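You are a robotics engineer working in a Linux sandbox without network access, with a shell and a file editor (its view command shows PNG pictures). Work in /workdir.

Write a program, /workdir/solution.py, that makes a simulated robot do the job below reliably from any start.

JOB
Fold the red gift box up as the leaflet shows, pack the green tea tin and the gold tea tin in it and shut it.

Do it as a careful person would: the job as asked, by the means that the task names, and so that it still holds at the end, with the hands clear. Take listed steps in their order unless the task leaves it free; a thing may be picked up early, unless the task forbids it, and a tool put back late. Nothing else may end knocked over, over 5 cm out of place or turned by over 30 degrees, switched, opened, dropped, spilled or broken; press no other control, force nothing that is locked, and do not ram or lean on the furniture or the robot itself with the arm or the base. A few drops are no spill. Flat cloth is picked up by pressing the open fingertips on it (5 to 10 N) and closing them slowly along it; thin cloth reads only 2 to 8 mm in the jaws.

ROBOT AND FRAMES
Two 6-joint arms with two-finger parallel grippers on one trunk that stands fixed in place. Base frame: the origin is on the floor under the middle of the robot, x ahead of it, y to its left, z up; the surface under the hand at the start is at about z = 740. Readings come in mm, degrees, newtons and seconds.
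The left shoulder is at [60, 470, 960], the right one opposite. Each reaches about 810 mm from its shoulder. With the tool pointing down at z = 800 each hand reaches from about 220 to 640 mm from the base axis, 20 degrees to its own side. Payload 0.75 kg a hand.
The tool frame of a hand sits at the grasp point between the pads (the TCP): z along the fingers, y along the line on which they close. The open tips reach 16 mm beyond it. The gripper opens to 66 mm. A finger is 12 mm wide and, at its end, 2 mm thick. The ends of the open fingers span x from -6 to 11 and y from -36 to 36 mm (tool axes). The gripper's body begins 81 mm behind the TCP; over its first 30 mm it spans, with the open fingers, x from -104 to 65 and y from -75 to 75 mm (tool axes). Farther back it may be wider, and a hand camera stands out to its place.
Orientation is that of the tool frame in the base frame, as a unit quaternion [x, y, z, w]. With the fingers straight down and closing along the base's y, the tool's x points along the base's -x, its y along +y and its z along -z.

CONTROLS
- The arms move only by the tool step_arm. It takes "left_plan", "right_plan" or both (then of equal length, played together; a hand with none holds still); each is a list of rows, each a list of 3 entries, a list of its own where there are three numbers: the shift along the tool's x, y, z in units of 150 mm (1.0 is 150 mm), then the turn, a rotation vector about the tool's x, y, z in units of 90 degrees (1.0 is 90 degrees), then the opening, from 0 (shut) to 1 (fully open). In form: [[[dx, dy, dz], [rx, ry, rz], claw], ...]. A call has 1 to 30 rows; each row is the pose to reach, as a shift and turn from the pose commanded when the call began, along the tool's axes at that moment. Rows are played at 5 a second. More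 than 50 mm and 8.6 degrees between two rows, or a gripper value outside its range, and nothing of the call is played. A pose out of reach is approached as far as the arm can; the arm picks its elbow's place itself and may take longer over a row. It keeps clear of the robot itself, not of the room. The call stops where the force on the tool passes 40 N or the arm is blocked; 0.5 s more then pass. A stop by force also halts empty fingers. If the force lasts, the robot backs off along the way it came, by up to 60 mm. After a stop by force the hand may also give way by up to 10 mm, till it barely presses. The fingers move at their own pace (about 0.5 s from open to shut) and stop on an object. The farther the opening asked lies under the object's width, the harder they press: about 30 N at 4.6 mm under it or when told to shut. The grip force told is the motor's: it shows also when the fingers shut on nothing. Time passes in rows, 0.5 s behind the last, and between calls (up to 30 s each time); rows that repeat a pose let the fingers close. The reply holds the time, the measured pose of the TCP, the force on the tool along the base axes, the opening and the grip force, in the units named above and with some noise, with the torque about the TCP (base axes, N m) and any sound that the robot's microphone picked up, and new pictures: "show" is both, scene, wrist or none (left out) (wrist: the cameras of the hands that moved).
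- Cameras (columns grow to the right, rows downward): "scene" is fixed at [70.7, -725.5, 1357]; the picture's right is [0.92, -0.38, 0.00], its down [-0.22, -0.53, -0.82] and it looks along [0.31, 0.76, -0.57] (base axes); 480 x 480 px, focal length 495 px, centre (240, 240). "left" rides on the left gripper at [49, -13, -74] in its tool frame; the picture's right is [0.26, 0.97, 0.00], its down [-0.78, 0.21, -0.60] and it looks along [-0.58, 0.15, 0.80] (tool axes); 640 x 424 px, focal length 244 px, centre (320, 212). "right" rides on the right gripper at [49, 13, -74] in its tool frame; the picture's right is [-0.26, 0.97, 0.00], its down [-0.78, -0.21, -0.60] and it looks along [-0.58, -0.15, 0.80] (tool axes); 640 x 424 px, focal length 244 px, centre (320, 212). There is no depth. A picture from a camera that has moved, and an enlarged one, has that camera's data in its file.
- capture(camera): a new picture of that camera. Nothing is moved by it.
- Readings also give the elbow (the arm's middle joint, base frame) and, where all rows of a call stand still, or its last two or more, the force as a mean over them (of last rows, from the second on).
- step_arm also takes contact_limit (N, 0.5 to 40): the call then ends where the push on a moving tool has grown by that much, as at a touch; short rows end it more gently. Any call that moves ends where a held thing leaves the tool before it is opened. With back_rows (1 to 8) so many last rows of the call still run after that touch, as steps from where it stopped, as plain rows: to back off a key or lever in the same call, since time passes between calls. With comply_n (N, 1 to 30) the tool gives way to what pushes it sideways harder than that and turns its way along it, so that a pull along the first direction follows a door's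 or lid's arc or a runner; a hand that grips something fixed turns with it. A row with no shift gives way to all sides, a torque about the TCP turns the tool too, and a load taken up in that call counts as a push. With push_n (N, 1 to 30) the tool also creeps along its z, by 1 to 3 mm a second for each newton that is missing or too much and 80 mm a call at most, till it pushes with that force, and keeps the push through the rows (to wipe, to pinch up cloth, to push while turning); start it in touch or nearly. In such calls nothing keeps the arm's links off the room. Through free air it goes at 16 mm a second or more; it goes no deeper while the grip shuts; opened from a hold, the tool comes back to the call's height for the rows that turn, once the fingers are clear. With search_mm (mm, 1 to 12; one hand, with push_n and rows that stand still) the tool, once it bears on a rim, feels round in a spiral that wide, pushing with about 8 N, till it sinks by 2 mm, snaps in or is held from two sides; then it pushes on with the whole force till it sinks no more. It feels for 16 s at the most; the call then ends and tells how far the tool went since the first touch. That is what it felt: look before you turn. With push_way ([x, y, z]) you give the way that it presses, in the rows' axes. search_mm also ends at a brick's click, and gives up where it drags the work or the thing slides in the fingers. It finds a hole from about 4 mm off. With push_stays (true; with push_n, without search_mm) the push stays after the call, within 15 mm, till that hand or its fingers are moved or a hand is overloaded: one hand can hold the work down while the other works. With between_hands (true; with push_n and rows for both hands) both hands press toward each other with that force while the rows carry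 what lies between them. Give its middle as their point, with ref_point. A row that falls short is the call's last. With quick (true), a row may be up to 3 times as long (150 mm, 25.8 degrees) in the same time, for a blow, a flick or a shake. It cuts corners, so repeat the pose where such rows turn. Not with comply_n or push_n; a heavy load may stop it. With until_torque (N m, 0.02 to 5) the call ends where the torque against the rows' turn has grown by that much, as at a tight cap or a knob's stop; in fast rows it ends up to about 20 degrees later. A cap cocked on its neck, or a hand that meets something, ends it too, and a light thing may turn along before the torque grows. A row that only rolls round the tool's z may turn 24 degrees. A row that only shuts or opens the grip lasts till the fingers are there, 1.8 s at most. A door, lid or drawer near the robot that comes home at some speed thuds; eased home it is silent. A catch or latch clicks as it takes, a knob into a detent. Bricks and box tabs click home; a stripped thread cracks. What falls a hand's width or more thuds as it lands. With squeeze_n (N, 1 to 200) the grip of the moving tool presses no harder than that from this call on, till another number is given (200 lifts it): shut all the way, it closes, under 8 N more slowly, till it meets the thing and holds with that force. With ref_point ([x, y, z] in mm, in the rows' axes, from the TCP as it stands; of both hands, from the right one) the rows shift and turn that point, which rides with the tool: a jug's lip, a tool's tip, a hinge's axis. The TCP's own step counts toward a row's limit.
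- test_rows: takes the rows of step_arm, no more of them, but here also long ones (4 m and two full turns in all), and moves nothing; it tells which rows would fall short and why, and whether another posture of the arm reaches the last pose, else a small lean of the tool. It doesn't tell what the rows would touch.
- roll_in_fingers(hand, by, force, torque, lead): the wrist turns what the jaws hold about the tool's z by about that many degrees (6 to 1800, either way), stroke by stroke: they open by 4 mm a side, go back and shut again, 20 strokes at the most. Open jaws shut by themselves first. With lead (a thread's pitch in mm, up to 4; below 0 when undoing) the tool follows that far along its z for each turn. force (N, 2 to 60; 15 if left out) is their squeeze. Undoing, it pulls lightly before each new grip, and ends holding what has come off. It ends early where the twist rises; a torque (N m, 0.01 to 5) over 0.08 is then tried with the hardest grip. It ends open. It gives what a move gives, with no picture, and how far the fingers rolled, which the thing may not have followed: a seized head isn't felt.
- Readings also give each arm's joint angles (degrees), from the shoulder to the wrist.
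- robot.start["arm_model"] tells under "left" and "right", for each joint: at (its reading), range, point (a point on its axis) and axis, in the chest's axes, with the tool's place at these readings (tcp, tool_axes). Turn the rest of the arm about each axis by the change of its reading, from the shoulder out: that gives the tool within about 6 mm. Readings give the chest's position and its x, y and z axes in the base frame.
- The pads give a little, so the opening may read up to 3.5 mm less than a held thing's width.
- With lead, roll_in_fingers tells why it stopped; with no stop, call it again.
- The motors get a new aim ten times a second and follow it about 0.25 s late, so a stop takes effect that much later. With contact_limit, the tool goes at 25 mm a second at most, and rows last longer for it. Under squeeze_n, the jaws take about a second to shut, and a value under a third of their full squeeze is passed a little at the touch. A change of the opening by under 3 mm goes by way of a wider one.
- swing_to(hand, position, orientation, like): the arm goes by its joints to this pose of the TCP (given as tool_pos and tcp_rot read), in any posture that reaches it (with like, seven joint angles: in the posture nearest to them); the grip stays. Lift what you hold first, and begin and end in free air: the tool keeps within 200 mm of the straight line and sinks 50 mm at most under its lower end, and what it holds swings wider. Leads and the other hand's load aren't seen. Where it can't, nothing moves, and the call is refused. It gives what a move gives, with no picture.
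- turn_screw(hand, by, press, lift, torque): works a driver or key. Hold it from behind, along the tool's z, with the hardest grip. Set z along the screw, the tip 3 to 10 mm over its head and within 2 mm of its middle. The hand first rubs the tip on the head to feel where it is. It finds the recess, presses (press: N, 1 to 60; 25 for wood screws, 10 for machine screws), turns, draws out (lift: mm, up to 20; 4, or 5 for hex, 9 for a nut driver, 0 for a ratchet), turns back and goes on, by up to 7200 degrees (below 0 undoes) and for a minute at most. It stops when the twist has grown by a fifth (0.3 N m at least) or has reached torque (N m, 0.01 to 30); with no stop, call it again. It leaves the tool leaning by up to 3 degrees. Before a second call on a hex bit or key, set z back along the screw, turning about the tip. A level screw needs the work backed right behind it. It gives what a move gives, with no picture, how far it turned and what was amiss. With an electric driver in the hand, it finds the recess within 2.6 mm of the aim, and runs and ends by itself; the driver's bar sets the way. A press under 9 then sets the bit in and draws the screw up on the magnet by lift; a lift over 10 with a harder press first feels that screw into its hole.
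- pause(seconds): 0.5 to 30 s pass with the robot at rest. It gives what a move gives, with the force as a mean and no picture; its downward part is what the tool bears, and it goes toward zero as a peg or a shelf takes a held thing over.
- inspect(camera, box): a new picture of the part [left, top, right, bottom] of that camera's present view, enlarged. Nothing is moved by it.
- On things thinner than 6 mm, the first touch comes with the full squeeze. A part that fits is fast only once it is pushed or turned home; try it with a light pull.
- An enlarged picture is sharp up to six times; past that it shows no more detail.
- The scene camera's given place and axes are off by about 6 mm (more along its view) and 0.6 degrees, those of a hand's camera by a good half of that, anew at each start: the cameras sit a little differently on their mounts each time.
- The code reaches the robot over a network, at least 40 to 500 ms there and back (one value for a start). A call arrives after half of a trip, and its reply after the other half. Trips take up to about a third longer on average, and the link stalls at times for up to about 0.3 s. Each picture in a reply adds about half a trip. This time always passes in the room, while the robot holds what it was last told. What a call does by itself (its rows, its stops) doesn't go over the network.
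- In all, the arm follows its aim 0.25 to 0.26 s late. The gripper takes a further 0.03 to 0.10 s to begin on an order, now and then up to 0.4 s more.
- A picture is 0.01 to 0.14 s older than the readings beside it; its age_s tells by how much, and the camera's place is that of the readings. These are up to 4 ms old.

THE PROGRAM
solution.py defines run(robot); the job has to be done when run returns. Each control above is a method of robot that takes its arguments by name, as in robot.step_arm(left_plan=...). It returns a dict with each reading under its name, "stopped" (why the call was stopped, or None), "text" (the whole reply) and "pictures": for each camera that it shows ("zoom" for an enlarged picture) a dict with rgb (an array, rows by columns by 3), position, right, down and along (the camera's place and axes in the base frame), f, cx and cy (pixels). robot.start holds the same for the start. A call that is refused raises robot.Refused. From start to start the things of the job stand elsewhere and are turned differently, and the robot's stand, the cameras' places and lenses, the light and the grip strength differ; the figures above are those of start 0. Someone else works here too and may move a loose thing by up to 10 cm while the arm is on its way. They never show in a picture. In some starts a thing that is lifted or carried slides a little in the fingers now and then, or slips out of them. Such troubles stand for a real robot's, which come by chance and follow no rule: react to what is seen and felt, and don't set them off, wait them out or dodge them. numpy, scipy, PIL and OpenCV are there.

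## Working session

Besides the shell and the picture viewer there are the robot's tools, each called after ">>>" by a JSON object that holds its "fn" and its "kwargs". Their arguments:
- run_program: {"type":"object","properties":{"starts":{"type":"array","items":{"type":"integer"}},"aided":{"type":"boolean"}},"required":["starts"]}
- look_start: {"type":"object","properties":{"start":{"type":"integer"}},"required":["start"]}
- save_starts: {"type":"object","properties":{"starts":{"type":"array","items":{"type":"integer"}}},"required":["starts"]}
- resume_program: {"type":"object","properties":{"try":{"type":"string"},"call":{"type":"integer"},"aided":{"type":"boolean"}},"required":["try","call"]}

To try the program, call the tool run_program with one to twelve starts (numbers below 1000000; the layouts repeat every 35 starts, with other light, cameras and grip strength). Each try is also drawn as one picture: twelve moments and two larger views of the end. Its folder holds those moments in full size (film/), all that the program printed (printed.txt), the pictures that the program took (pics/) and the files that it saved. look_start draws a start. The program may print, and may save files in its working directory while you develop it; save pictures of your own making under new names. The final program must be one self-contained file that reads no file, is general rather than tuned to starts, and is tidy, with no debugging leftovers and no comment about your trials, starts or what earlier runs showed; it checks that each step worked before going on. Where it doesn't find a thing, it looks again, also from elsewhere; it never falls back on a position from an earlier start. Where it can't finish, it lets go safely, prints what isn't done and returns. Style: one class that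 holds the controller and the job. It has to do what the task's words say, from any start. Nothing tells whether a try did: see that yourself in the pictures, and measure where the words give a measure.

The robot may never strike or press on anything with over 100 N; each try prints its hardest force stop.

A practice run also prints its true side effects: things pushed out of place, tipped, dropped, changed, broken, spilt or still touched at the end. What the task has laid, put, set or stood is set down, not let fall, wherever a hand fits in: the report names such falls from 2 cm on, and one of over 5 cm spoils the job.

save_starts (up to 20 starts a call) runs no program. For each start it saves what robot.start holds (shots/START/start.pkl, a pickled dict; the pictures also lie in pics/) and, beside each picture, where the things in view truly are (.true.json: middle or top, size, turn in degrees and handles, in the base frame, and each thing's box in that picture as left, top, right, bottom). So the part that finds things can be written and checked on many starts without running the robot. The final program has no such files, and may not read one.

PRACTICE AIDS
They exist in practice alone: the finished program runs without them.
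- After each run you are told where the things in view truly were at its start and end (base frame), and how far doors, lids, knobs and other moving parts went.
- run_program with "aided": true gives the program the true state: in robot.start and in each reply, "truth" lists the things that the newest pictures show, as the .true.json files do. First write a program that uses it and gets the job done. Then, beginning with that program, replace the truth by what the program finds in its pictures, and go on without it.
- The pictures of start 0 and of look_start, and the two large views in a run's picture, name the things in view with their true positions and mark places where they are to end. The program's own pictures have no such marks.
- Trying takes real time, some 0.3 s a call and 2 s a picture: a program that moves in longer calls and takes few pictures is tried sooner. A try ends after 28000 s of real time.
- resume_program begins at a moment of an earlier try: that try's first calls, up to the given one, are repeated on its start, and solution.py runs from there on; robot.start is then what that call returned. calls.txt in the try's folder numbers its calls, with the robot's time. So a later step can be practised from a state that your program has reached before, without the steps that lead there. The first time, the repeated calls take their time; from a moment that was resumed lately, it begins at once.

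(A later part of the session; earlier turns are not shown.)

```bash
cd /workdir && cat src/c_see.py
```

```text
    # ------------------------------------------------------------------ seeing the box

    def box_frames(self, state=None):
        """For each panel the rotation and shift from the flat blank (z = 0 in mid card) to the base frame."""
        state = self.state if state is None else state
        x, y, yaw = state[SLOT["box"]]
        frames = {"floor": (turn(yaw * UP), vec(x, y, TABLE + CARD / 2))}
        for name in CREASES:
            parent, pivot, axis, _ = PANELS[name]
            (axes, at), pivot, fold = frames[parent], vec(*pivot, 0), turn(state[SLOT[name]] * vec(*axis, 0))
            frames[name] = (axes @ fold, at + axes @ (pivot - fold @ pivot))
        return frames

    def on_box(self, x, y, z=0.0):
        """A point of the box frame in the base frame."""
        box = self.state[SLOT["box"]]
        return turn(box[2] * UP) @ vec(x, y, z) + vec(box[0], box[1], TABLE)

    def in_box(self, point):
        return turn(-self.state[SLOT["box"]][2] * UP) @ (point - self.on_box(0, 0))

    def along_box(self, x, y, z=0.0):
        return self.on_box(x, y, z) - self.on_box(0, 0)

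    def angle(self, name):
        return self.state[SLOT[name]]

    def expect(self, name, angle, spread):
        """Forgets what was known of a crease."""
        slot = SLOT[name]
        self.state[slot] = angle
        self.covariance[slot, :] = self.covariance[:, slot] = 0
        self.covariance[slot, slot] = spread ** 2

    @staticmethod
    def outline_samples():
        """Points along the panels' edges: panel numbers, places and directions."""
        rows = []
        for number, name in enumerate(NAMES):
            corners = np.array(PANELS[name][3], float)
            for a, b in zip(corners, np.roll(corners, -1, 0)):
                count = int(norm(b - a) / 4.5)
                rows += [(number, *(a + (b - a) * (k + 0.5) / count), 0, *unit(b - a), 0) for k in range(count)]
        rows = np.array(rows)
        return SimpleNamespace(panel=rows[:, 0].astype(int), at=rows[:, 1:4], along=rows[:, 4:7])

    @staticmethod
    def faces(camera, frames):
        """The frames of those faces of the panels that a camera sees; the card's cut edges are not red."""
        return [(axes, at + CARD / 2 * axes[:, 2] * np.sign((camera.at - at) @ axes[:, 2]))
                for axes, at in frames.values()]

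    def outline_points(self, camera, frames):
        axes, at = (np.array(part)[self.outline.panel] for part in zip(*self.faces(camera, frames)))
        return np.einsum("nij,nj->ni", axes, self.outline.at) + at, np.einsum("nij,nj->ni", axes, self.outline.along)

    def make_view(self, name, picture):
        rgb = cv2.GaussianBlur(picture["rgb"].astype(np.float32), (0, 0), 0.7)
        bright = rgb.max(2)
        red = (rgb[..., 0] - rgb[..., 1:].max(2)) / (bright + 12)
        view = SimpleNamespace(name=name, picture=picture, rgb=rgb, bright=bright, red=red, slack=np.zeros(6),
                               card=(red > 0.3).astype(np.float32) - ((red < 0.22) & (bright > 70)))
        if name in HANDS:
            view.q, view.width = self.arms[name].read_q.copy(), self.arms[name].width
        return view

    def take(self, name):
        reply = self.robot.capture(camera=name)
        self.note(reply)
        return self.make_view(name, reply["pictures"][name])

    def take_close(self, points):
        """An enlarged view of the scene camera's, of some points and what lies round them."""
        pixels, size = project(self.camera(self.scene), points)[0], vec(*self.scene.red.shape[::-1])
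        half = min(np.ptp(pixels, axis=0).max() / 2 + 25, size.min() / 2)
        middle = np.clip((pixels.min(0) + pixels.max(0)) / 2, half, size - half)
        reply = self.robot.inspect(camera="scene", box=[int(edge) for edge in (*(middle - half), *(middle + half))])
        return self.make_view("scene", reply["pictures"]["zoom"])

    def camera(self, view, state=None):
        """The camera of a view; slack is what this one picture's place differs by from the model's."""
        own, picture = (self.state if state is None else state)[SLOT[view.name]], view.picture
        if view.name in HANDS:
            tool_at, tool_axes = self.forward(self.arms[view.name], view.q + own[:6])[:2]
            flip = SIDE_OF[view.name]
            at = tool_at + tool_axes @ (CAMERA_AT * [1, flip, 1] + own[6:9])
            axes = tool_axes @ turn(own[9:]) @ (CAMERA_AXES * np.outer([1, flip, 1], [flip, 1, 1]))
        else:
            at = picture["position"] + own[:3]
            axes = turn(own[3:]) @ np.array([picture["right"], picture["down"], picture["along"]]).T
        return SimpleNamespace(at=at + view.slack[:3], axes=turn(view.slack[3:]) @ axes, f=picture["f"],
                               centre=vec(picture["cx"], picture["cy"]) - 0.5)

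    def silhouette(self, camera, frames, shape, scale):
        """The box's mask, at a multiple of the picture's size."""
        mask = np.zeros((scale * shape[0], scale * shape[1]), np.uint8)
        for name, (axes, at) in zip(NAMES, self.faces(camera, frames)):
            corners = np.array(PANELS[name][3]) @ axes[:, :2].T + at
            depth, kept = (corners - camera.at) @ camera.axes[:, 2] - 8, []
            for k in range(len(corners)):
                if depth[k - 1] * depth[k] < 0:
                    kept.append(corners[k] + (corners[k - 1] - corners[k]) * depth[k] / (depth[k] - depth[k - 1]))
                if depth[k] > 0:
                    kept.append(corners[k])
            if len(kept) > 2:
                pixels = scale * (project(camera, np.array(kept))[0] + 0.5) - 0.5
                cv2.fillPoly(mask, [np.round(8 * pixels).astype(np.int32)], 1, shift=3)
        return mask

    def match_outline(self, view, camera, frames, reach):
        """Samples on the box's silhouette, the edges found near them in the picture, and their normals."""
        points, along = self.outline_points(camera, frames)
        pixels, depth = project(camera, points)
        tangent = project(camera, points + along)[0] - pixels
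        normal = tangent[:, ::-1] * [1, -1] / (np.linalg.norm(tangent, axis=1)[:, None] + 1e-9)
        size = np.array(view.red.shape[::-1])
        mask = self.silhouette(camera, frames, view.red.shape, 2)

        def covered(distance):
            spot = np.clip(np.round(2 * (pixels + normal * distance) + 0.5).astype(int), 0, 2 * size - 1)
            return mask[spot[:, 1], spot[:, 0]] > 0

        ahead, behind = (covered(s) | covered(2.5 * s) | covered(4 * s) for s in (1, -1))
        seen = (depth > 20) & np.all((pixels > 3) & (pixels < size - 4), axis=1)
        chosen = np.flatnonzero(seen & ((~ahead & covered(-1)) | (~behind & covered(1))))
        normal[ahead] *= -1
        if not len(chosen):
            return chosen, np.zeros((0, 2)), np.zeros((0, 2))
        steps = np.arange(-reach - 3, reach + 3.01, 0.5)
        ray = pixels[chosen, None] + normal[chosen, None] * steps[:, None]
        red, bright = sample(view.red, ray), sample(view.bright, ray)
        level = 0.45 * (red[:, :-10] + red[:, 10:])
        edge = ((red[:, :-10] > 0.36) & (red[:, 10:] < 0.25) & (bright[:, 10:] > 0.55 * bright[:, :-10])
                & (red[:, 4:-6] >= level) & (red[:, 5:-5] < level))
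        found = edge.any(1)
        rows, k = np.flatnonzero(found), np.where(edge, np.abs(steps[5:-5]), 1e9).argmin(1)[found]
        before, after = red[rows, k + 4], red[rows, k + 5]
        distance = steps[k + 4] + 0.5 * (before - level[rows, k]) / (before - after)
        chosen = chosen[found]
        return chosen, pixels[chosen] + normal[chosen] * distance[:, None], normal[chosen]

    def linearise(self, view, state, frames, reach):
        """Pixel misses of a view and their derivatives by the state and by the view's slack."""
        camera = self.camera(view, state)
        chosen, edges, normal = self.match_outline(view, camera, frames, reach)
        points = self.outline_points(camera, frames)[0][chosen]
        pixels, depth = project(camera, points)
        local = np.c_[normal * camera.f, -np.sum(normal * (pixels - camera.centre), 1)] / depth[:, None]
        by_point = local @ camera.axes.T
        by_camera = -np.c_[by_point, np.radians(np.cross(points - camera.at, by_point))]
        by_state = np.zeros((len(chosen), STATE_SIZE))
        for slot in range(STATE_SIZE)[SLOT[view.name]]:
            moved = self.camera(view, state + 0.01 * (np.arange(STATE_SIZE) == slot))
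            by_state[:, slot] = by_camera @ np.r_[moved.at - camera.at, turn_of(moved.axes @ camera.axes.T)] / 0.01
        by_state[:, SLOT["box"]] = np.c_[by_point[:, :2],
                                         np.radians(np.cross(points - frames["floor"][1], by_point)[:, 2])]
        for number, name in enumerate(NAMES):
            own = self.outline.panel[chosen] == number
            while name != "floor" and own.any():
                (parent, pivot, axis, _), (axes, at) = PANELS[name], frames[name]
                lever = np.cross(points[own] - axes @ vec(*pivot, 0) - at, by_point[own])
                by_state[own, SLOT[name]] = np.radians(lever @ axes @ vec(*axis, 0))
                name = parent
        return np.sum((pixels - edges) * normal, 1), by_state, by_camera

    def fit(self, views, reaches=(16, 12, 8, 5, 3, 3), guess=None):
        """Refines the state by the box's outline in some views; gives state, covariance and matches."""
        state = (self.state if guess is None else guess).copy()
        size = STATE_SIZE + 6 * len(views)
        prior = np.zeros((size, size))
        prior[:STATE_SIZE, :STATE_SIZE] = np.linalg.inv(self.covariance)
        slack = [[1.2] * 3 + [0.25] * 3 if view.name in HANDS else [0.3] * 3 + [0.02] * 3 for view in views]
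        prior[STATE_SIZE:, STATE_SIZE:] = np.diag(np.ravel(slack) ** -2.0)
        for view in views:
            view.slack = np.zeros(6)
        for reach in reaches:
            frames, misses, slopes = self.box_frames(state), [], []
            for k, view in enumerate(views):
                miss, by_state, by_slack = self.linearise(view, state, frames, reach)
                slope = np.zeros((len(miss), size))
                slope[:, :STATE_SIZE], slope[:, STATE_SIZE + 6 * k:STATE_SIZE + 6 * k + 6] = by_state, by_slack
                view.matches = int(np.sum(np.abs(miss) < 1.5))
                misses.append(miss)
                slopes.append(slope)
            miss, slope, step = np.concatenate(misses), np.vstack(slopes), np.zeros(size)
            strayed = np.concatenate([state - self.state] + [view.slack for view in views])
            for _ in range(4):
                weight = 1 / (1 + ((miss + slope @ step) / (reach / 3)) ** 2) / (1 + reach / 3) ** 2
                information = prior + slope.T @ (slope * weight[:, None])
                step = -np.linalg.solve(information, prior @ strayed + slope.T @ (weight * miss))
            state += step[:STATE_SIZE]
            for k, view in enumerate(views):
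                view.slack = view.slack + step[STATE_SIZE + 6 * k:][:6]
        return state, np.linalg.inv(information)[:STATE_SIZE, :STATE_SIZE], sum(view.matches for view in views)

    def agreement(self, views, state):
        """How many more red pixels than other ones the box covers; the dark robot does not count."""
        frames = self.box_frames(state)
        return sum(float(np.sum(view.card * self.silhouette(self.camera(view, state), frames, view.red.shape, 1)))
                   for view in views)

    def update(self, views, tries=1, reaches=(16, 12, 8, 5, 3, 3)):
        """Takes views into the estimate, from the best of several first guesses."""
        random, best = np.random.default_rng(0), None
        for k in range(tries):
            guess = random.multivariate_normal(self.state, self.covariance) if k else self.state
            state, covariance, matches = self.fit(views, reaches, guess)
            score = self.agreement(views, state) if tries > 1 else 0
            if best is None or score > best[0]:
                best = (score, state, covariance, matches, [(view.slack, view.matches) for view in views])
        _, self.state, self.covariance, matches, per_view = best
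        for view, (slack, count) in zip(views, per_view):
            view.slack, view.matches = slack, count
        return matches

    def look(self, *hands, shift=3.0, scan=()):
        """Finds the box anew. The creases in scan may stand at any angle; their expected one counts a little."""
        self.covariance[SLOT["box"], SLOT["box"]] += np.diag(np.square([shift, shift, shift / 2]))
        views = [self.take(hand) for hand in hands]
        views.append(self.take_close(self.outline_points(self.camera(self.scene), self.box_frames())[0]))
        slots = [*range(STATE_SIZE)[SLOT["box"]], *(SLOT[name] for name in scan)]
        steps, expected = vec(4, 4, 1.5, *[5] * len(scan)), self.state.copy()

        def score(values):
            state = expected.copy()
            state[slots] = values
            return self.agreement(views, state) - 25 * np.abs((values - expected[slots]) / steps).sum()

        found = climb(score, expected[slots], steps, (16, 8, 4, 2, 1))
        for slot, value, step in zip(slots, found, steps):
            if abs(value - expected[slot]) > 1.5 * step:
                self.state[slot] = value
                self.covariance[slot, slot] += (2 * step) ** 2
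        self.update(views, reaches=(12, 8, 5, 3, 3))
        return views

    def calibrate_mount(self, view):
        """Finds how a hand's camera sits, from the edges of the open fingers' tips."""
        slots = np.arange(STATE_SIZE)[SLOT[view.name]][6:]
        at, axes = self.forward(self.arms[view.name], view.q + self.offsets(view.name))[:2]
        points, along = [], []
        for side in (1, -1):
            for a, b in np.array(FINGER_EDGES):
                for part in np.linspace(0.2, 0.8, 8):
                    points.append(at + axes @ ((a + part * (b - a) + [0, view.width / 2, 0]) * [1, side, 1]))
                    along.append(axes @ (unit(b - a) * [1, side, 1]))
        points, along, light = np.array(points), np.array(along), np.log(view.bright + 10)

        def seen_with(mount):
            state = self.state.copy()
            state[slots] = mount
            return project(self.camera(view, state), points)[0], project(self.camera(view, state), points + along)[0]

        mount = self.state[slots].copy()
        pixels, ahead = seen_with(mount)
        normal = (ahead - pixels)[:, ::-1] * [1, -1] / np.linalg.norm(ahead - pixels, axis=1)[:, None]
        shifts = np.mgrid[-36:37, -36:37].reshape(2, -1).T
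        edges = np.zeros_like(pixels)
        for half in (slice(0, 24), slice(24, 48)):
            normal[half] *= np.sign(np.sum(normal[half] * (pixels[half] - pixels[half].mean(0)), 1))[:, None]
            spots = pixels[half] + shifts[:, None]
            contrast = sample(light, spots + 2.5 * normal[half]) - sample(light, spots - 2.5 * normal[half])
            edges[half] = spots[np.nansum(np.minimum(contrast, 0.7), 1).argmax()]
        steps = np.arange(-5, 5.01, 0.25)
        rise = np.diff(sample(view.bright, edges[:, None] + normal[:, None] * steps[:, None]))
        rise = np.maximum(rise - 0.5 * rise.max(1, keepdims=True), 0) + 1e-9
        edges += normal * (rise @ (steps[1:] - 0.125) / rise.sum(1))[:, None]
        prior = np.linalg.inv(self.covariance[np.ix_(slots, slots)])
        for scale in (10, 3, 1, 1):
            misses = np.array([np.sum((seen_with(mount + 0.01 * nudge)[0] - edges) * normal, 1)
                               for nudge in np.eye(7, 6, -1)])
            miss, slope = misses[0], (misses[1:] - misses[0]).T / 0.01
            weight = 0.25 / (1 + (miss / scale) ** 2)
            information = prior + slope.T @ (slope * weight[:, None])
            mount -= np.linalg.solve(information, prior @ (mount - self.state[slots]) + slope.T @ (weight * miss))
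        if np.mean(np.abs(miss) < 1.2) < 0.75:
            return False
        self.state[slots], self.covariance[np.ix_(slots, slots)] = mount, np.linalg.inv(information)
        return True

    def find_shape(self, views, evidence, outlines, height, yaws):
        """Where some flat outlines best cover what the views' evidence shows at a height: score, x, y and yaw."""
        cell, total, weight = 6.0, 0, 0
        xs, ys = np.meshgrid(np.arange(60, 860, cell), np.arange(-700, 700, cell))
        for view, image in zip(views, evidence):
            pixels, depth = project(self.camera(view), np.stack([xs, ys, 0 * xs + TABLE + height], -1))
            seen = np.nan_to_num(sample(image, pixels)) * (depth > 0) * (1.0 if view.name == "scene" else 0.6)
            total, weight = total + seen, weight + np.abs(seen)
        ground, best = np.pad(total / np.maximum(weight, 0.6), 60).astype(np.float32), (-1e9,)
        for yaw in yaws:
            shape = np.zeros((121, 121), np.float32)
            for corners in outlines:
                spots = np.array(corners) @ turn(yaw * UP)[:2, :2].T / cell + 60
                cv2.fillPoly(shape, [np.round(spots * 8).astype(np.int32)], 1, shift=3)
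            _, score, _, (column, row) = cv2.minMaxLoc(cv2.matchTemplate(ground, shape, cv2.TM_CCORR))
            best = max(best, (score / shape.sum(), xs[row, column], ys[row, column], yaw))
        return best[0], vec(*best[1:])

    # ------------------------------------------------------------------ seeing the tins

    def tin_evidence(self, view, colour):
        """1 where a view shows a tin's colour or its label, -1 where it shows something else, 0 on the robot."""
        red, green, blue = np.log(view.rgb + 8).transpose(2, 0, 1)
        table = (view.bright > 90) & (view.red < 0.2) & (red - blue > 0.15) & (red - blue < 0.7) & (red > green)
        if table.sum() > 8000 or view.name not in self.table_hue:
            self.table_hue[view.name] = np.median((green - blue)[table]) if table.any() else 0.25
        yellow = green - blue - self.table_hue[view.name]
        tint = (np.minimum(green - red - 0.14, yellow + 0.25) if colour == "green" else
                np.minimum(yellow - 0.22, red - green + 0.1))
        tint -= np.maximum(60 - view.bright, 0) / 150
        hidden = (view.bright < 70) & (view.red < 0.3) | (yellow < -0.1) & (view.red < 0.15)
        evidence = np.clip(tint / 0.12, np.where(hidden, 0, np.where(view.red > 0.3, -0.2, -1)), 1).astype(np.float32)
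        patches = cv2.morphologyEx((tint > 0.04).astype(np.uint8), cv2.MORPH_OPEN, np.ones((3, 3), np.uint8))
        filled = np.zeros_like(patches)
        for patch in cv2.findContours(patches, cv2.RETR_EXTERNAL, cv2.CHAIN_APPROX_SIMPLE)[0]:
            cv2.fillConvexPoly(filled, cv2.convexHull(patch), 1)
        return np.where(cv2.erode(filled, np.ones((3, 3), np.uint8)), np.float32(1), evidence)

    @staticmethod
    def tin_corners(place, floor=0.0):
        corners = np.array([(x, y, z) for x, y in TIN_OUTLINE for z in (floor, floor + TIN_HEIGHT)])
        return corners @ turn(place[2] * UP).T + vec(*place[:2], TABLE)

    def find_tin(self, colour, views):
        """The x, y and yaw of a tin that lies flat, from the first view that shows most of it, or None."""
        for view in views:
            evidence, camera = self.tin_evidence(view, colour), self.camera(view)
            share, place = self.find_shape([view], [evidence], [TIN_OUTLINE], TIN_HEIGHT - 4, range(0, 180, 10))
            if share > 0.42:
                sums = np.pad(evidence, 1).cumsum(1)
                floor = CARD * np.all(np.abs(self.in_box(vec(*place[:2], TABLE))[:2]) < 80)
                return climb(lambda place: enclosed(sums, project(camera, self.tin_corners(place, floor))[0] + 1),
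                             place, vec(0.25, 0.25, 0.25), (16, 8, 4, 2, 1))
        return None
```

```bash
cd /workdir && cat src/e_pack.py src/f_job.py src/z_tail.py
```

```text
    # ------------------------------------------------------------------ the tins

    def hand_for(self, colour):
        """The hand on whose side of the back wall a tin lies."""
        return self.front_hand if self.in_box(vec(*self.tins[colour][:2], TABLE))[1] < 80 else self.lid_hand

    def tin_stance(self, hand, place, lean):
        """Closing across a tin and leaning along it, away from the shoulder; with no lean given, as reach asks."""
        way = place[:2] - self.arms[hand].points[0][:2]
        if lean is None:
            return attitude(heading(way), np.interp(norm(way), [400, 650], [5, 32]))
        return attitude(heading(way) + wrap(2 * (place[2] + 90 - heading(way))) / 2, lean)

    def seek_tins(self, colours):
        """Looks over the table at both sides of the box, from one place after another."""
        for x, y, tilt in ((440, 330, 8), (330, 330, 8), (460, 300, 28), (420, 430, 8), (440, 170, 8)):
            self.play({hand: self.over(hand, vec(x, side * y, TABLE + 250), attitude(0, tilt), grip=1, height=250)
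                       for hand, side in SIDE_OF.items()}, True)
            views = [self.take(hand) for hand in HANDS]
            for colour in list(colours):
                place = self.find_tin(colour, views)
                if place is not None:
                    self.tins[colour], colours = place, set(colours) - {colour}
            if not colours:
                return
        raise Failure(f"the {' and the '.join(colours)} tin cannot be found")

    def close_in(self, colour, heights, lean=None, height=85.0):
        """Brings a hand down over a tin, looking at it from each height in turn, and again if it has been moved."""
        left_to_do = list(heights)
        for _ in range(len(heights) + 4):
            hand, place = self.hand_for(colour), self.tins[colour]
            axes = self.tin_stance(hand, place, lean)
            to = vec(*place[:2], TABLE + left_to_do[0]) + 0.3 * (left_to_do[0] - 30) * axes[:, 0] * [1, 1, 0]
            self.move_over(hand, to, axes, grip=1, height=height if len(left_to_do) == len(heights) else 0)
            found, height = self.find_tin(colour, [self.take(hand)]), 85.0
            if found is None:
                self.seek_tins([colour])
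                self.stand_back(250)
                left_to_do, height = list(heights), 250.0
                continue
            self.tins[colour] = found
            steady = norm(found[:2] - place[:2]) < 20 and abs(wrap(2 * (found[2] - place[2]))) < 30
            left_to_do = left_to_do[1:] if steady else list(heights)
            if not left_to_do:
                return hand
        raise Failure(f"the {colour} tin does not keep its place")

    def slide_tin(self, colour, slide):
        """Slides a tin over the table under the shut fingers."""
        hand = self.close_in(colour, [90])
        spot, axes = vec(*self.tins[colour][:2], TABLE + TIN_HEIGHT), self.aim(hand)[1]
        to, tip = spot + [*slide, 0], self.fingertip(axes)
        self.move_over(hand, spot + 10 * UP, axes, tip, 0)
        self.play({hand: self.press(hand, spot, 8)})
        self.play({hand: self.route(hand, dict(to=to, ref=tip, speed=8), dict(rows=2), *self.rise(hand, 0))})
        self.tins[colour][:2] = to[:2]
        self.close_in(colour, [90])

    def pick_tin(self, colour, lean):
        """Takes a tin by its long sides; one that lies too far out is drawn nearer first."""
        x, y = self.tins[colour][:2] - self.arms[self.hand_for(colour)].points[0][:2]
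        if np.hypot(x, y) > 535:
            self.slide_tin(colour, vec(np.sqrt(510 ** 2 - y ** 2) - x, 0))
        hand = self.close_in(colour, [90, 34], lean)
        place = self.tins[colour]
        spot, axes = vec(*place[:2], TABLE + GRASP_HEIGHT), self.tin_stance(hand, place, lean)
        self.go(hand, spot + 22 * UP, axes, free=True, rows=2)
        self.go(hand, spot, speed=5)
        if self.point(hand)[2] > spot[2] + 6:
            raise Failure(f"a finger has landed on the {colour} tin")
        self.go(hand, grip=0, rows=4)
        if not 50 < self.arms[hand].width < 59:
            self.go(hand, grip=1, rows=3)
            raise Failure(f"the {colour} tin is not in the fingers")
        return hand

    def set_down(self, hand, spot, axes, height):
        """Carries the held tin at a height, lowers it, lets go with little room and draws the fingers out."""
        self.move_over(hand, spot + 65 * UP, axes, height=height)
        self.go(hand, spot, speed=7)
        if self.point(hand)[2] > spot[2] + 8:
            raise Failure("the tin has landed on something")
        self.go(hand, grip=60.5 / OPENING, rows=4)
        self.play({hand: self.route(hand, dict(to=spot + 28 * UP, speed=5), dict(to=spot + 70 * UP, speed=15))})

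    def pack_tin(self, colour, slot, attempt):
        """Lays a tin on the box's floor at an x; if that fails, it goes back to where it lay."""
        lean = 18 if self.hand_for(colour) == self.front_hand else 12
        hand = self.pick_tin(colour, lean)
        (at, axes), height = self.aim(hand), 90 if hand == self.front_hand else 240
        try:
            self.set_down(hand, self.on_box(slot, 3, CARD + GRASP_HEIGHT), self.behind(hand, lean), height)
        except Failure:
            if self.arms[hand].width > 45:
                self.set_down(hand, at + axes @ TIP, axes, height)
            raise
        self.tins[colour] = vec(*self.on_box(slot, 3)[:2], self.state[SLOT["box"]][2])
        self.stand_back(height)
        self.move_over(self.front_hand, self.on_box(0, -50, 220), self.behind(self.front_hand, 14))
        view, = self.look(self.front_hand)[:1]
        for colour, place in self.tins.items():
            if self.packed(colour):
                found = self.find_tin(colour, [view])
                if found is None:
                    self.seek_tins([colour])
                else:
                    self.tins[colour] = found

    def packed(self, colour):
        """Whether a tin lies clear of the walls, and of where wings and flap will come."""
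        corners = np.array([self.in_box(corner) for corner in self.tin_corners(self.tins[colour])])
        return np.abs(corners[:, 0]).max() < 74 and -69 < corners[:, 1].min() and corners[:, 1].max() < 79

    # ------------------------------------------------------------------ the job

    def survey(self):
        """Finds the blank, calibrates arms and cameras on it, and finds the tins."""
        views = [self.scene] + [self.make_view(hand, self.robot.start["pictures"][hand]) for hand in HANDS]
        mounted = {view.name: self.calibrate_mount(view) for view in views[1:]}
        outlines = [panel[3] for panel in PANELS.values()]
        share, self.state[SLOT["box"]] = self.find_shape(views, [view.card for view in views], outlines, 0, range(0, 360, 3))
        self.update(views[:1])
        middle = self.on_box(0, 65)[1] / 2
        for k, (x, y, z, azimuth, tilt, roll) in enumerate(SURVEY):
            self.play({hand: self.line(hand, vec(x, side * y + middle, z), attitude(side * azimuth, tilt, side * roll))
                       for hand, side in SIDE_OF.items()}, True)
            for hand in HANDS:
                view = self.take(hand)
                mounted[hand] = mounted[hand] or self.calibrate_mount(view)
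                if k == 0:
                    self.update([view], 8, (40, 28, 18, 12, 8, 5, 3, 3))
                else:
                    self.update([view])
        self.far = 1 if self.along_box(1, 0)[0] > 0 else -1
        self.sides = "+-"[::self.far]
        self.front_hand, self.lid_hand = HANDS[::-self.far]
        self.seek_tins(["green", "gold"])

    def place_at(self, x, y):
        """A place for the box, square to the robot, y from the middle toward the front hand."""
        return vec(x, y * SIDE_OF[self.front_hand], self.state[SLOT["box"]][2] + wrap(90 - 90 * self.far - self.state[SLOT["box"]][2]))

    def is_at(self, place):
        miss = self.state[SLOT["box"]] - place
        return np.all(np.abs(miss) < [7, 10, 3])

    def drag_blank(self, place):
        """Slides the blank over the table under the fingers of both hands, and makes up for their slip."""
        def carried(own, part):
            x, y, yaw = self.state[SLOT["box"]] + part * (place - self.state[SLOT["box"]])
            return turn(yaw * UP) @ vec(*own, CARD) + vec(x, y, TABLE)

        for hand, ys in ((self.front_hand, (-110, -160)), (self.lid_hand, (110, 160, 210))):
            choices = [(y, attitude(-90 * SIDE_OF[hand], lean)) for y in ys for lean in (20, 35, 10)]
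            self.hold(hand, *max(choices, key=lambda choice: min(7, self.room(
                hand, choice[1], [carried((0, choice[0]), part) for part in (0, 0.5, 1)]))), 10)
        for _ in range(4):
            tips = {hand: self.fingertip(self.aim(hand)[1]) for hand in HANDS}
            owns = {hand: self.in_box(self.point(hand, tips[hand]))[:2] for hand in HANDS}
            longest = max(norm(carried(own, 1) - carried(own, 0)) for own in owns.values())
            paths = {}
            for hand, own in owns.items():
                spots = [carried(own, part) for part in np.linspace(0, 1.05, 4 + int(longest / 8))]
                paths[hand] = self.trace(hand, tips[hand], [
                    dict(to=b, push=7 * (b - a) / (norm(b - a) + 0.5) - 10 * UP) for a, b in zip(spots, spots[1:])])
            self.play(paths)
            self.state[SLOT["box"]] = place
            self.look(*HANDS, shift=3 + longest / 12)
            if self.is_at(place):
                break

    def withdraw(self):
        """Lifts both hands off whatever they touch."""
        self.play({hand: self.route(hand, *self.rise(hand, 90)) for hand in HANDS}, True)

    def achieve(self, what, action, done, scan=(), height=85.0, tries=3):
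        """Tries an action till a look from both hands shows that it is done."""
        for attempt in range(tries):
            if done():
                return
            try:
                action(attempt)
            except Failure as trouble:
                print(f"{what}: {trouble}")
                self.withdraw()
            self.stand_back(height)
            self.look(*HANDS, scan=scan)
        if not done():
            raise Failure(f"could not {what}")

    def bring(self, how, place):
        self.achieve("move the box", lambda attempt: how(place), partial(self.is_at, place))

    def way_out(self, colour, place, margin):
        """The shortest slide that takes a tin out of the way of the blank to a place, and of the hands there."""
        start, tin = self.state[SLOT["box"]], self.tins[colour]
        blank = np.vstack([panel[3] for panel in PANELS.values()])
        swept = np.vstack([outline @ turn(yaw * UP)[:2, :2].T + [x, y] for outline, (x, y, yaw) in
                           ((blank, start), (blank, (start + place) / 2), (np.array(WORKING_ROOM), place))])
        needed = cv2.convexHull(swept.astype(np.float32))
        outline = (TIN_OUTLINE + margin * np.sign(TIN_OUTLINE)) @ turn(tin[2] * UP)[:2, :2].T + tin[:2]
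        for length in range(0, 400, 10):
            for angle in np.radians([0, 30, -30, 60, -60]):
                slide = length * vec(np.sin(angle), np.cos(angle) * np.sign(tin[1] - start[1]))
                if (min(tin[0], 430) <= tin[0] + slide[0] <= max(tin[0], 520)
                        and cv2.intersectConvexConvex(needed, (outline + slide).astype(np.float32))[0] == 0):
                    return slide
        raise Failure(f"there is no room for the {colour} tin")

    def lay_out(self):
        """Brings the blank to where both hands reach all of it; tins in its way are slid aside first."""
        self.work_x = 403
        place = min((self.place_at(self.work_x, y) for y in (40, 50, 30, 60, 20, 70, 10, 0)),
                    key=lambda place: sum(norm(self.way_out(colour, place, 0)) ** 1.5
                                          + 200 * self.way_out(colour, place, 0).any() for colour in self.tins))
        for colour in list(self.tins) * 3:
            if self.way_out(colour, place, 0).any():
                self.slide_tin(colour, self.way_out(colour, place, 10))
        self.bring(self.drag_blank, place)

    def fold_tray(self):
        for side in self.sides:
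            names = [part + side for part in ("side", "front ear", "back ear")]
            self.achieve("fold a side up", partial(self.fold_side, side), lambda: self.angle("side" + side) > 80, names)
        for end in ("front", "back"):
            ears = [f"{end} ear{side}" for side in self.sides]
            self.achieve(f"fold the {end} ears in", partial(self.fold_ears, end),
                         lambda: min(map(self.angle, ears)) > 80, ears + ["side+", "side-"])
        self.achieve("stand the sides upright", self.right_sides,
                     lambda: min(self.angle("side+"), self.angle("side-")) > 89, ["side+", "side-"])
        self.achieve("roll the front wall", self.roll_front, lambda: self.angle("front") > 82, ["front", "top", "inner"])
        self.achieve("click the inner wall home", self.seat_front, lambda: self.heard.count("click") >= 2)

    def fold_lid(self):
        self.bring(self.carry_tray, self.place_at(self.work_x, 135))
        for side in self.sides:
            self.achieve("fold a wing up", partial(self.fold_wing, side), lambda: self.angle("wing" + side) > 93,
                         ["wing" + side])
        self.achieve("fold the flap up", self.fold_flap, lambda: self.angle("flap") > 50, ["flap"])
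        self.achieve("raise the back wall", self.raise_back, lambda: self.angle("back") > 25, ["back", "lid"])

    def pack(self):
        self.bring(self.carry_tray, self.place_at(self.work_x, 0))
        for colour in ("green", "gold"):
            slot = SLOT_X * self.far * self.inward(self.hand_for(colour))
            self.achieve(f"pack the {colour} tin", partial(self.pack_tin, colour, slot), partial(self.packed, colour))

    def shut(self):
        self.achieve("shut the lid", self.shut_lid,
                     lambda: self.angle("back") > 80 and self.angle("back") + self.angle("lid") > 173, ["back", "lid", "flap"])

    def run(self):
        """Does the job; where that fails, lets go and tells what is left."""
        stages = [("find the blank and the tins", self.survey), ("lay the blank out", self.lay_out),
                  ("fold the tray", self.fold_tray), ("fold the lid", self.fold_lid),
                  ("pack the tins", self.pack), ("shut the box", self.shut)]
        for number, (_, stage) in enumerate(stages):
            try:
                stage()
            except (Failure, self.robot.Refused) as trouble:
                print(f"Giving up: {trouble}. Not done: {', '.join(name for name, _ in stages[number:])}.")
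                return
        print("The box is folded, packed and shut.")


def run(robot):
    GiftBoxJob(robot).run()
```

```bash
cd /workdir && cat t/dev.py t/all.py t/build.py t/s.sh; cat t/lib.py
```

```text
# ---- development aids
import pickle, base64, zlib, time, traceback, builtins
np.set_printoptions(precision=1, suppress=True, linewidth=200)
NAME={'right side':'side+','left side':'side-','right front ear':'front ear+','left front ear':'front ear-','right back ear':'back ear+','left back ear':'back ear-','front wall':'front','wall top':'top','inner wall':'inner','back wall':'back','lid':'lid','right lid wing':'wing+','left lid wing':'wing-','lid flap':'flap'}
SHORT={n:''.join(w[0] for w in n.split())+n[-1] if n[-1] in '+-' else n for n in CREASES}
OVERRIDE=True
def truth_of(r):
    T={x['name'].replace('red gift box ',''):x for x in r.get('truth') or []};b=T.get('red gift box')
    return (b['centre'][:2]+[b['yaw'],b['tilt']] if b else None),{NAME[k]:v['now'] for k,v in T.items() if k in NAME},T
def pack_view(v):
    p=dict(v.picture);p['rgb']=cv2.imencode('.png',p['rgb'])[1]
    return dict(name=v.name,picture=p,q=getattr(v,'q',None),width=getattr(v,'width',None),n=getattr(v,'n',0))
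def unpack_view(j,d):
    p=dict(d['picture']);p['rgb']=cv2.imdecode(p['rgb'],1);v=j.make_view(d['name'],p);v.q,v.width,v.n=d['q'],d['width'],d['n'];return v
class Spy:
    def __init__(s,robot,n=0):
        s.r=robot;s.start=robot.start;s.n=n;s.Refused=robot.Refused;s.job=None;s.out=open('out.txt','w');s.log=open('log.pkl','wb');s.truth={};s.last={};s.clock=0
    def p(s,*a): builtins.print(f'[{s.n}]',*a,file=s.out,flush=True)
    def keep(s,*a): pickle.dump((s.n,*a),s.log);s.log.flush()
    def __getattr__(s,name):
        def f(**k):
            r=getattr(s.r,name)(**k);s.n+=1;s.last=r;s.clock=r.get('clock',s.clock)
            for l in r['text'].split('\n'):
                if name in('step_arm','pause') and not l.startswith(('stops so far','left_','right_','chest','clock','left joints','right joints','truth')): s.p('  >',l[:220])
            if r.get('truth') and r.get('pictures'): s.truth.update({x['name']:x for x in r['truth']})
            return r
        return f
    def snap(s,tag=''):
        s.keep('snap',pickle.dumps({k:v for k,v in s.job.__dict__.items() if k not in('robot','outline','scene')}),pack_view(s.job.scene));s.p('SNAP',tag,f't={s.clock:.0f}')
def print(*a,**k):
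    if SPY: SPY[0].p('PRINT',*a)
    builtins.print(*a,**k)
SPY=[]
def angles(a): return ' '.join(f'{SHORT[n]}={a[n]:.0f}' for n in CREASES if n in a and abs(a[n])>1.5)
def est(j): j.robot.p('   E',j.state[SLOT['box']],angles({n:j.angle(n) for n in CREASES}))
def judge(j,override=True):
    """compares the estimate with the truth seen since truth was cleared"""
    b,a,T=truth_of({'truth':list(j.robot.truth.values())})
    if not a: est(j);return
    d=j.state[SLOT['box']]-b[:3] if b else np.zeros(3);d[2]=wrap(d[2]);bad=[]
    j.robot.p('   T',b,angles(a),'| err',d,angles({n:j.angle(n)-v for n,v in a.items() if abs(j.angle(n)-v)>3}))
    if norm(d[:2])>7 or abs(d[2])>2.5:
        bad.append('box')
        if OVERRIDE and override: j.state[SLOT['box']]-=d
    for n,v in a.items():
        if abs(j.angle(n)-v)>12:
            bad.append(n)
            if OVERRIDE and override: j.expect(n,v,3)
    if bad: j.robot.p('   VISION MISS',bad)
def wrap_dev():
    G=GiftBoxJob;look,find_tin,achieve,take,take_close,survey=G.look,G.find_tin,G.achieve,G.take,G.take_close,G.survey
    def w_take(j,n): v=take(j,n);v.n=j.robot.n;j.robot.keep('view',pack_view(v),j.robot.last.get('truth'));return v
    def w_close(j,P): v=take_close(j,P);v.n=j.robot.n;j.robot.keep('view',pack_view(v),j.robot.last.get('truth'));return v
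    def w_look(j,*h,**k):
        before=(j.state.copy(),j.covariance.copy());j.robot.truth={};t=time.process_time();V=look(j,*h,**k)
        j.robot.keep('look',before,h,k,[v.n for v in V],list(j.robot.truth.values()),j.state.copy());judge(j);return V
    def w_tin(j,c,V):
        f=find_tin(j,c,V);t=j.robot.truth.get(c+' tea tin');j.robot.keep('tin',c,[v.n for v in V],j.state.copy(),t,f)
        if t:
            tp=vec(*t['centre'][:2],t['yaw']);d=None if f is None else vec(*(f-tp)[:2],wrap(2*(f-tp)[2])/2)
            j.robot.p('   TIN',c,t['centre'],t['yaw'],t['tilt'],'err',d,'' if d is not None and norm(d[:2])<8 and abs(d[2])<5 else 'TIN MISS')
        else: j.robot.p('   TIN',c,f)
        return f
    def w_achieve(j,what,action,done,*a,**k):
        def act(attempt):
            j.robot.snap(f'{what} #{attempt}');action(attempt)
        return achieve(j,what,act,done,*a,**k)
    def w_survey(j):
        survey(j);judge(j);j.robot.p('   offsets',*[j.offsets(h) for h in HANDS])
    G.look,G.find_tin,G.achieve,G.take,G.take_close,G.survey=w_look,w_tin,w_achieve,w_take,w_close,w_survey
def where(j,h,ref=TIP,tag=''):
    at,ax=j.aim(h);j.robot.p(tag,h,'box',j.in_box(j.point(h,ref)),'aim',j.in_box(at+ax@ref),'q',j.arms[h].read_q.round(0),'w',j.arms[h].width)
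def begin(robot):
    wrap_dev();spy=Spy(robot,RESUME[0] if RESUME else 0);SPY.append(spy);j=GiftBoxJob.__new__(GiftBoxJob)
    if RESUME:
        j.__dict__.update(pickle.loads(zlib.decompress(base64.b64decode(RESUME[1]))));j.robot=spy;j.outline=j.outline_samples()
        p=dict(RESUME[2]);p['rgb']=np.zeros((480,480,3),'u1');j.scene=j.make_view('scene',p)
    else:
        j.__init__(spy);spy.keep('start',robot.start)
    spy.job=j;return j
def run(robot):
    j=begin(robot)
    try: experiment(j)
    except Exception: j.robot.p(traceback.format_exc()[-900:])
    j.robot.snap('end');j.robot.p('cpu',time.process_time())
def cheat(j,cam='left'):
    j.robot.truth={};v=j.take(cam);judge(j,False);return v
def miss(j,h,tip):
    at,ax=j.aim(h);return j.point(h,tip)-at-ax@tip
def rep(j,h,tip,tag):
    if 'DRY' in globals(): return
    o=HANDS[1-HANDS.index(h)];R=turn(-j.state[SLOT['box']][2]*UP)
    j.robot.p(tag,'tip',j.in_box(j.point(h,tip)),'miss',R@miss(j,h,tip),'other',R@miss(j,o,TIP),'F',R@np.array(j.robot.last.get(h+'_contact_force',[0,0,0])),'w',j.arms[h].width)
def experiment(j): j.run()
# build.py EXPERIMENT [RUN CALL] | build.py final
import sys,glob,pickle,base64,zlib,numpy as np
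sys.path.insert(0,'t');from logs import records
src=''.join(open(f).read() for f in sorted(glob.glob('src/[a-y]_*.py')))
if sys.argv[1]=='final': open('solution.py','w').write(src+open('src/z_tail.py').read());sys.exit()
res=None
if len(sys.argv)>2:
    snaps={r[0]:r for r in records(sys.argv[2]) if r[1]=='snap'};n=int(sys.argv[3]) if len(sys.argv)>3 else max(snaps)
    pic={k:np.asarray(v).tolist() for k,v in snaps[n][3]['picture'].items() if k!='rgb'}
    res=(n,base64.b64encode(zlib.compress(snaps[n][2])).decode(),pic);print('resume',glob.glob(f'runs/{sys.argv[2]}*')[0],n)
open('solution.py','w').write(src+open('t/dev.py').read()+f'RESUME={res!r}\n'+open(f't/{sys.argv[1]}.py').read())
# s.sh RUN : short summary of all starts of a run
for d in runs/$1*; do echo "== $d"; grep -E "MISS|PRINT|>|#[1-9]|Trace|Error|SNAP end" $d/out.txt | grep -v "heard: click, click" | cut -c1-170 | head -${2:-14}; done; date +%H:%M
import glob,sys,json
exec(''.join(open(f).read() for f in sorted(glob.glob('src/[a-y]_*.py')))+open('t/dev.py').read())
sys.path.insert(0,'t');from mont import mont;from logs import records
def offline(s):
    st=pickle.load(open(f'shots/{s}/start.pkl','rb')) if isinstance(s,int) else s
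    return GiftBoxJob(SimpleNamespace(start=st,p=print))
def overlay(j,view,state=None):
    im=np.ascontiguousarray(view.picture['rgb']).copy();cam=j.camera(view,state);P,d=project(cam,j.outline_points(cam,j.box_frames(state))[0])
    for p in P[d>10]:
        if abs(p).max()<2000: cv2.circle(im,(int(round(p[0])),int(round(p[1]))),0,(0,255,255),-1)
    return im
def load(run):
    """a job with the last snapshot's attributes, the packed views by call, and all records"""
    R=list(records(run));snap=[r for r in R if r[1]=='snap'];st=[r for r in R if r[1]=='start']
    if snap:
        j=GiftBoxJob.__new__(GiftBoxJob);j.__dict__.update(pickle.loads(snap[-1][2]));j.outline=j.outline_samples();j.robot=SimpleNamespace(p=print);j.scene=unpack_view(j,snap[-1][3])
    else: j=offline(st[0][2])
    return j,{r[0]:r[2] for r in R if r[1]=='view'},R
def true_state(j,truth):
    b,a,T=truth_of({'truth':truth});s=j.state.copy()
    for n,v in a.items(): s[SLOT[n]]=v
    if b: s[SLOT['box']]=b[:3]
    return s
```

```bash
cd /workdir && ls runs | tail -12; grep -v "^\[[0-9]*\]   >" runs/055_start1/out.txt | cut -c1-200 | head -70
```

```text
052_start4
052_start7
053_start0
053_start4
053_start7
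054_start0
055_start0
055_start1
055_start13
055_start16
055_start4
055_start7
[13]    TIN green [426.0, 444.0, 750.0] -88.0 0 err [2.  3.2 1.8] 
[13]    TIN gold [410.0, -269.0, 750.0] 138.0 0 err [6.5 5.8 0. ] TIN MISS
[13]    T [364.0, 83.0, 171.0, 0]  | err [4.1 2.7 0.1] 
[13]    offsets [-0.8 -0.3  0.2  1.7 -1.1 -1.6] [-0.1 -0.4 -0.   1.8 -1.5  2.5]
[15]    TIN gold [410.0, -269.0, 750.0] 138.0 0 err [ 5.5  3.2 -0.2] 
[20]    TIN gold [411.0, -270.0, 750.0] 138.0 0 err None TIN MISS
[23]    TIN gold [411.0, -270.0, 750.0] 138.0 0 err [6.  4.8 0.5] 
[27]    TIN gold [411.0, -270.0, 750.0] 138.0 0 err [5.5 2.8 0.2] 
[29]    TIN gold [411.0, -270.0, 750.0] 138.0 0 err [5.8 2.8 0.2] 
[34]    TIN gold [413.0, -278.0, 750.0] 139.0 0 err None TIN MISS
[37]    TIN gold [413.0, -278.0, 750.0] 139.0 0 err [5.5 4.2 0. ] 
[41]    TIN gold [413.0, -278.0, 750.0] 139.0 0 err [7. 4. 0.] TIN MISS
[43]    TIN gold [413.0, -278.0, 750.0] 139.0 0 err [5.2 2.5 0. ] 
[48]    TIN gold [412.0, -285.0, 750.0] 140.0 0 err None TIN MISS
[51]    TIN gold [412.0, -285.0, 750.0] 140.0 0 err [6.  5.2 0. ] 
[55]    TIN gold [412.0, -285.0, 750.0] 140.0 0 err [ 5.5  3.  -0.5] 
[55] SNAP move the box #0 t=128
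[64]    T [403.0, 66.0, 178.0, 0]  | err [2.7 2.2 0.4] 
[69]    T [402.0, 65.0, 178.0, 0]  | err [3.9 2.5 0.6] 
[69] SNAP fold a side up #0 t=158
[74]    T [403.0, 66.0, 178.0, 0]  | err [4.1 2.  0.6] 
[84]    T [403.0, 67.0, 179.0, 0] s-=92 fe-=-29 | err [ 4.1  1.6 -0.2] 
[84] SNAP fold a side up #0 t=207
[89]    T [403.0, 69.0, 179.0, 0] s-=92 fe-=-29 be-=-32 | err [ 5.   1.  -0.2] 
[99]    T [403.0, 70.0, 179.0, 0] s-=92 fe-=-29 | err [ 4.7  1.2 -0.4] 
[99] SNAP fold a side up #1 t=256
[104]    T [404.0, 71.0, 179.0, 0] s-=92 fe-=-29 be-=-32 | err [ 4.6  1.1 -0.5] 
[114]    T [403.0, 72.0, 178.0, 0] s-=92 fe-=-29 | err [4.4 0.8 0.4] 
[114] SNAP fold a side up #2 t=305
[119]    T [403.0, 73.0, 178.0, 0] s-=92 fe-=-29 be-=-32 | err [4.7 0.5 0.3] 
[129]    T [404.0, 75.0, 178.0, 0] s-=92 fe-=-29 | err [ 4.4  1.1 -0. ] 
[129] PRINT Giving up: could not fold a side up. Not done: fold the tray, fold the lid, pack the tins, shut the box.
[129] SNAP end t=355
[129] cpu 25.752505988
```

```bash
cd /workdir && grep -v "^\[[0-9]*\]   >" runs/055_start0/out.txt | cut -c1-220 | sed -n 1,200p | grep -v TIN | tail -60; head -30 runs/055_start0/calls.txt
```

```text
[15]    T [465.0, 137.0, 146.0, 0]  | err [ 0.2 -1.4 -0.2] 
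[15]    offsets [-0.5  0.1 -0.1  1.6  0.2 -1.4] [ 0.8  0.  -0.  -2.5  0.  -1.5]
[22] SNAP move the box #0 t=42
[30]    T [408.0, 71.0, 176.0, 0]  | err [-0.5 -1.2  0.2] 
[34]    T [403.0, 71.0, 179.0, 0]  | err [-0.  -0.6 -0. ] 
[39]    T [402.0, 71.0, 179.0, 0]  | err [ 1.2 -1.  -0. ] 
[39] SNAP fold a side up #0 t=76
[44]    T [403.0, 73.0, 179.0, 0]  | err [-0.5 -1.1  0. ] 
[54]    T [402.0, 73.0, 180.0, 0] s-=92 fe-=-28 | err [ 0.8 -0.9 -0.7] 
[54] SNAP fold a side up #0 t=128
[59]    T [403.0, 74.0, 179.0, 0] s-=92 fe-=-28 be-=-31 | err [-0.2 -0.6  0.3] 
[69]    T [402.0, 75.0, 179.0, 0] s+=6 s-=92 fe-=-28 | err [ 0.1 -1.  -0.4] 
[69] SNAP fold a side up #1 t=180
[74]    T [402.0, 76.0, 179.0, 0] s+=6 s-=92 fe-=-28 be-=-30 | err [-0.1 -1.  -0.4] 
[84]    T [403.0, 77.0, 179.0, 0] s+=93 s-=92 fe+=-30 fe-=-28 | err [ 0.2 -1.5 -0.6] 
[84] SNAP fold the front ears in #0 t=231
[98]    T [403.0, 77.0, 179.0, 0] s+=85 s-=85 fe+=90 fe-=93 | err [ 0.  -1.6 -0.5] 
[98] SNAP fold the back ears in #0 t=288
[112]    T [403.0, 76.0, 179.0, 0] s+=86 s-=85 fe+=90 fe-=93 | err [-0.1 -0.9 -0.5] 
[112] SNAP stand the sides upright #0 t=347
[122]    T [403.0, 79.0, 179.0, 0] s+=92 s-=92 fe+=90 fe-=93 | err [ 0.4 -1.   0. ] 
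[122] SNAP roll the front wall #0 t=376
[127]    T [404.0, 80.0, 179.0, 0] s+=92 s-=92 fe+=90 fe-=93 be+=92 be-=93 | err [ 0.  -0.8 -0. ] 
[139]    T [405.0, 80.0, 179.0, 0] s+=91 s-=91 fe+=90 fe-=90 front=90 top=81 inner=98 | err [-0.  -0.7 -0.5] 
[139] SNAP move the box #0 t=428
[147]    T [402.0, 135.0, -180.0, 0] s+=91 s-=91 fe+=90 fe-=90 front=90 top=81 inner=98 | err [ 0.2 -0.8  0.2] top=-3 inner=3
[147] SNAP fold a wing up #0 t=446
[152]    T [402.0, 135.0, -179.0, 0] s+=91 s-=91 be+=91 be-=93 top=81 inner=98 | err [ 0.6 -1.3 -0.6] top=-3 inner=3
[162]    T [402.0, 135.0, -180.0, 0] s+=91 s-=91 fe+=90 fe-=90 front=90 top=81 inner=98 w-=99 | err [ 0.5 -0.5  0.2] inner=3
[162] SNAP fold a wing up #0 t=488
[167]    T [402.0, 135.0, -180.0, 0] s+=91 s-=91 be+=91 be-=93 front=90 top=81 inner=98 w-=99 | err [ 0.4 -0.8  0.2] inner=3
[177]    T [402.0, 135.0, -180.0, 0] s+=91 s-=91 fe+=90 fe-=90 front=90 top=81 inner=98 w-=99 | err [-0.4 -1.3  0.3] inner=3
[177] SNAP fold a wing up #1 t=530
[182]    T [402.0, 134.0, -179.0, 0] s+=91 s-=91 be+=91 be-=93 front=90 top=81 inner=98 w-=99 | err [-0.2 -1.1 -0.6] inner=3
[192]    T [404.0, 134.0, -179.0, 0] s+=91 s-=91 fe+=90 fe-=90 front=90 top=81 inner=98 w+=103 w-=99 | err [-0.2 -0.9 -0.1] inner=3 w+=57
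[192]    VISION MISS ['wing+']
[192] SNAP fold the flap up #0 t=578
[197]    T [404.0, 133.0, -179.0, 0] s+=91 s-=91 be+=91 be-=93 front=90 top=81 inner=98 w+=103 w-=99 | err [ 0.7 -0.8  0.2] inner=3
[205]    T [404.0, 133.0, -179.0, 0] s+=91 s-=91 fe+=90 fe-=90 front=90 top=81 inner=98 w+=103 w-=99 | err [0.2 0.1 0.1] inner=3
[205] SNAP fold the flap up #1 t=617
[210]    T [404.0, 133.0, -179.0, 0] s+=91 s-=91 be+=91 be-=93 front=90 top=81 inner=98 w+=103 w-=99 | err [ 0.5 -0.7  0.1] inner=3
[218]    T [404.0, 133.0, -179.0, 0] s+=91 s-=91 fe+=90 fe-=90 front=90 top=81 inner=98 w+=103 w-=99 | err [0.1 0.2 0. ] inner=3
[218] SNAP fold the flap up #2 t=656
[223]    T [404.0, 133.0, -179.0, 0] s+=91 s-=91 be+=91 be-=93 front=90 top=81 inner=98 w+=103 w-=99 | err [ 0.3 -0.1  0.1] inner=3
[231]    T [403.0, 134.0, -179.0, 0] s+=91 s-=91 fe+=90 fe-=90 front=90 top=82 inner=98 w+=103 w-=99 | err [ 0.2 -0.1  0. ] inner=3
[231] PRINT Giving up: could not fold the flap up. Not done: fold the lid, pack the tins, shut the box.
[231] SNAP end t=694
[231] cpu 44.742880467
1 2.8 s step_arm
2 3.2 s capture
3 5.6 s capture
4 11.2 s step_arm
5 11.4 s capture
6 12.1 s capture
7 17.9 s step_arm
8 18.1 s capture
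9 18.8 s capture
10 24.0 s step_arm
11 24.2 s capture
12 24.7 s capture
13 27.5 s step_arm
14 27.8 s capture
15 28.3 s capture
16 31.6 s step_arm
17 31.9 s capture
18 34.9 s step_arm
19 36.9 s step_arm
20 39.7 s step_arm
21 42.5 s step_arm
22 42.8 s capture
23 48.3 s step_arm
24 50.0 s step_arm
25 55.4 s step_arm
26 57.2 s step_arm
27 62.0 s step_arm
28 62.2 s capture
29 62.7 s capture
30 63.2 s inspect
```

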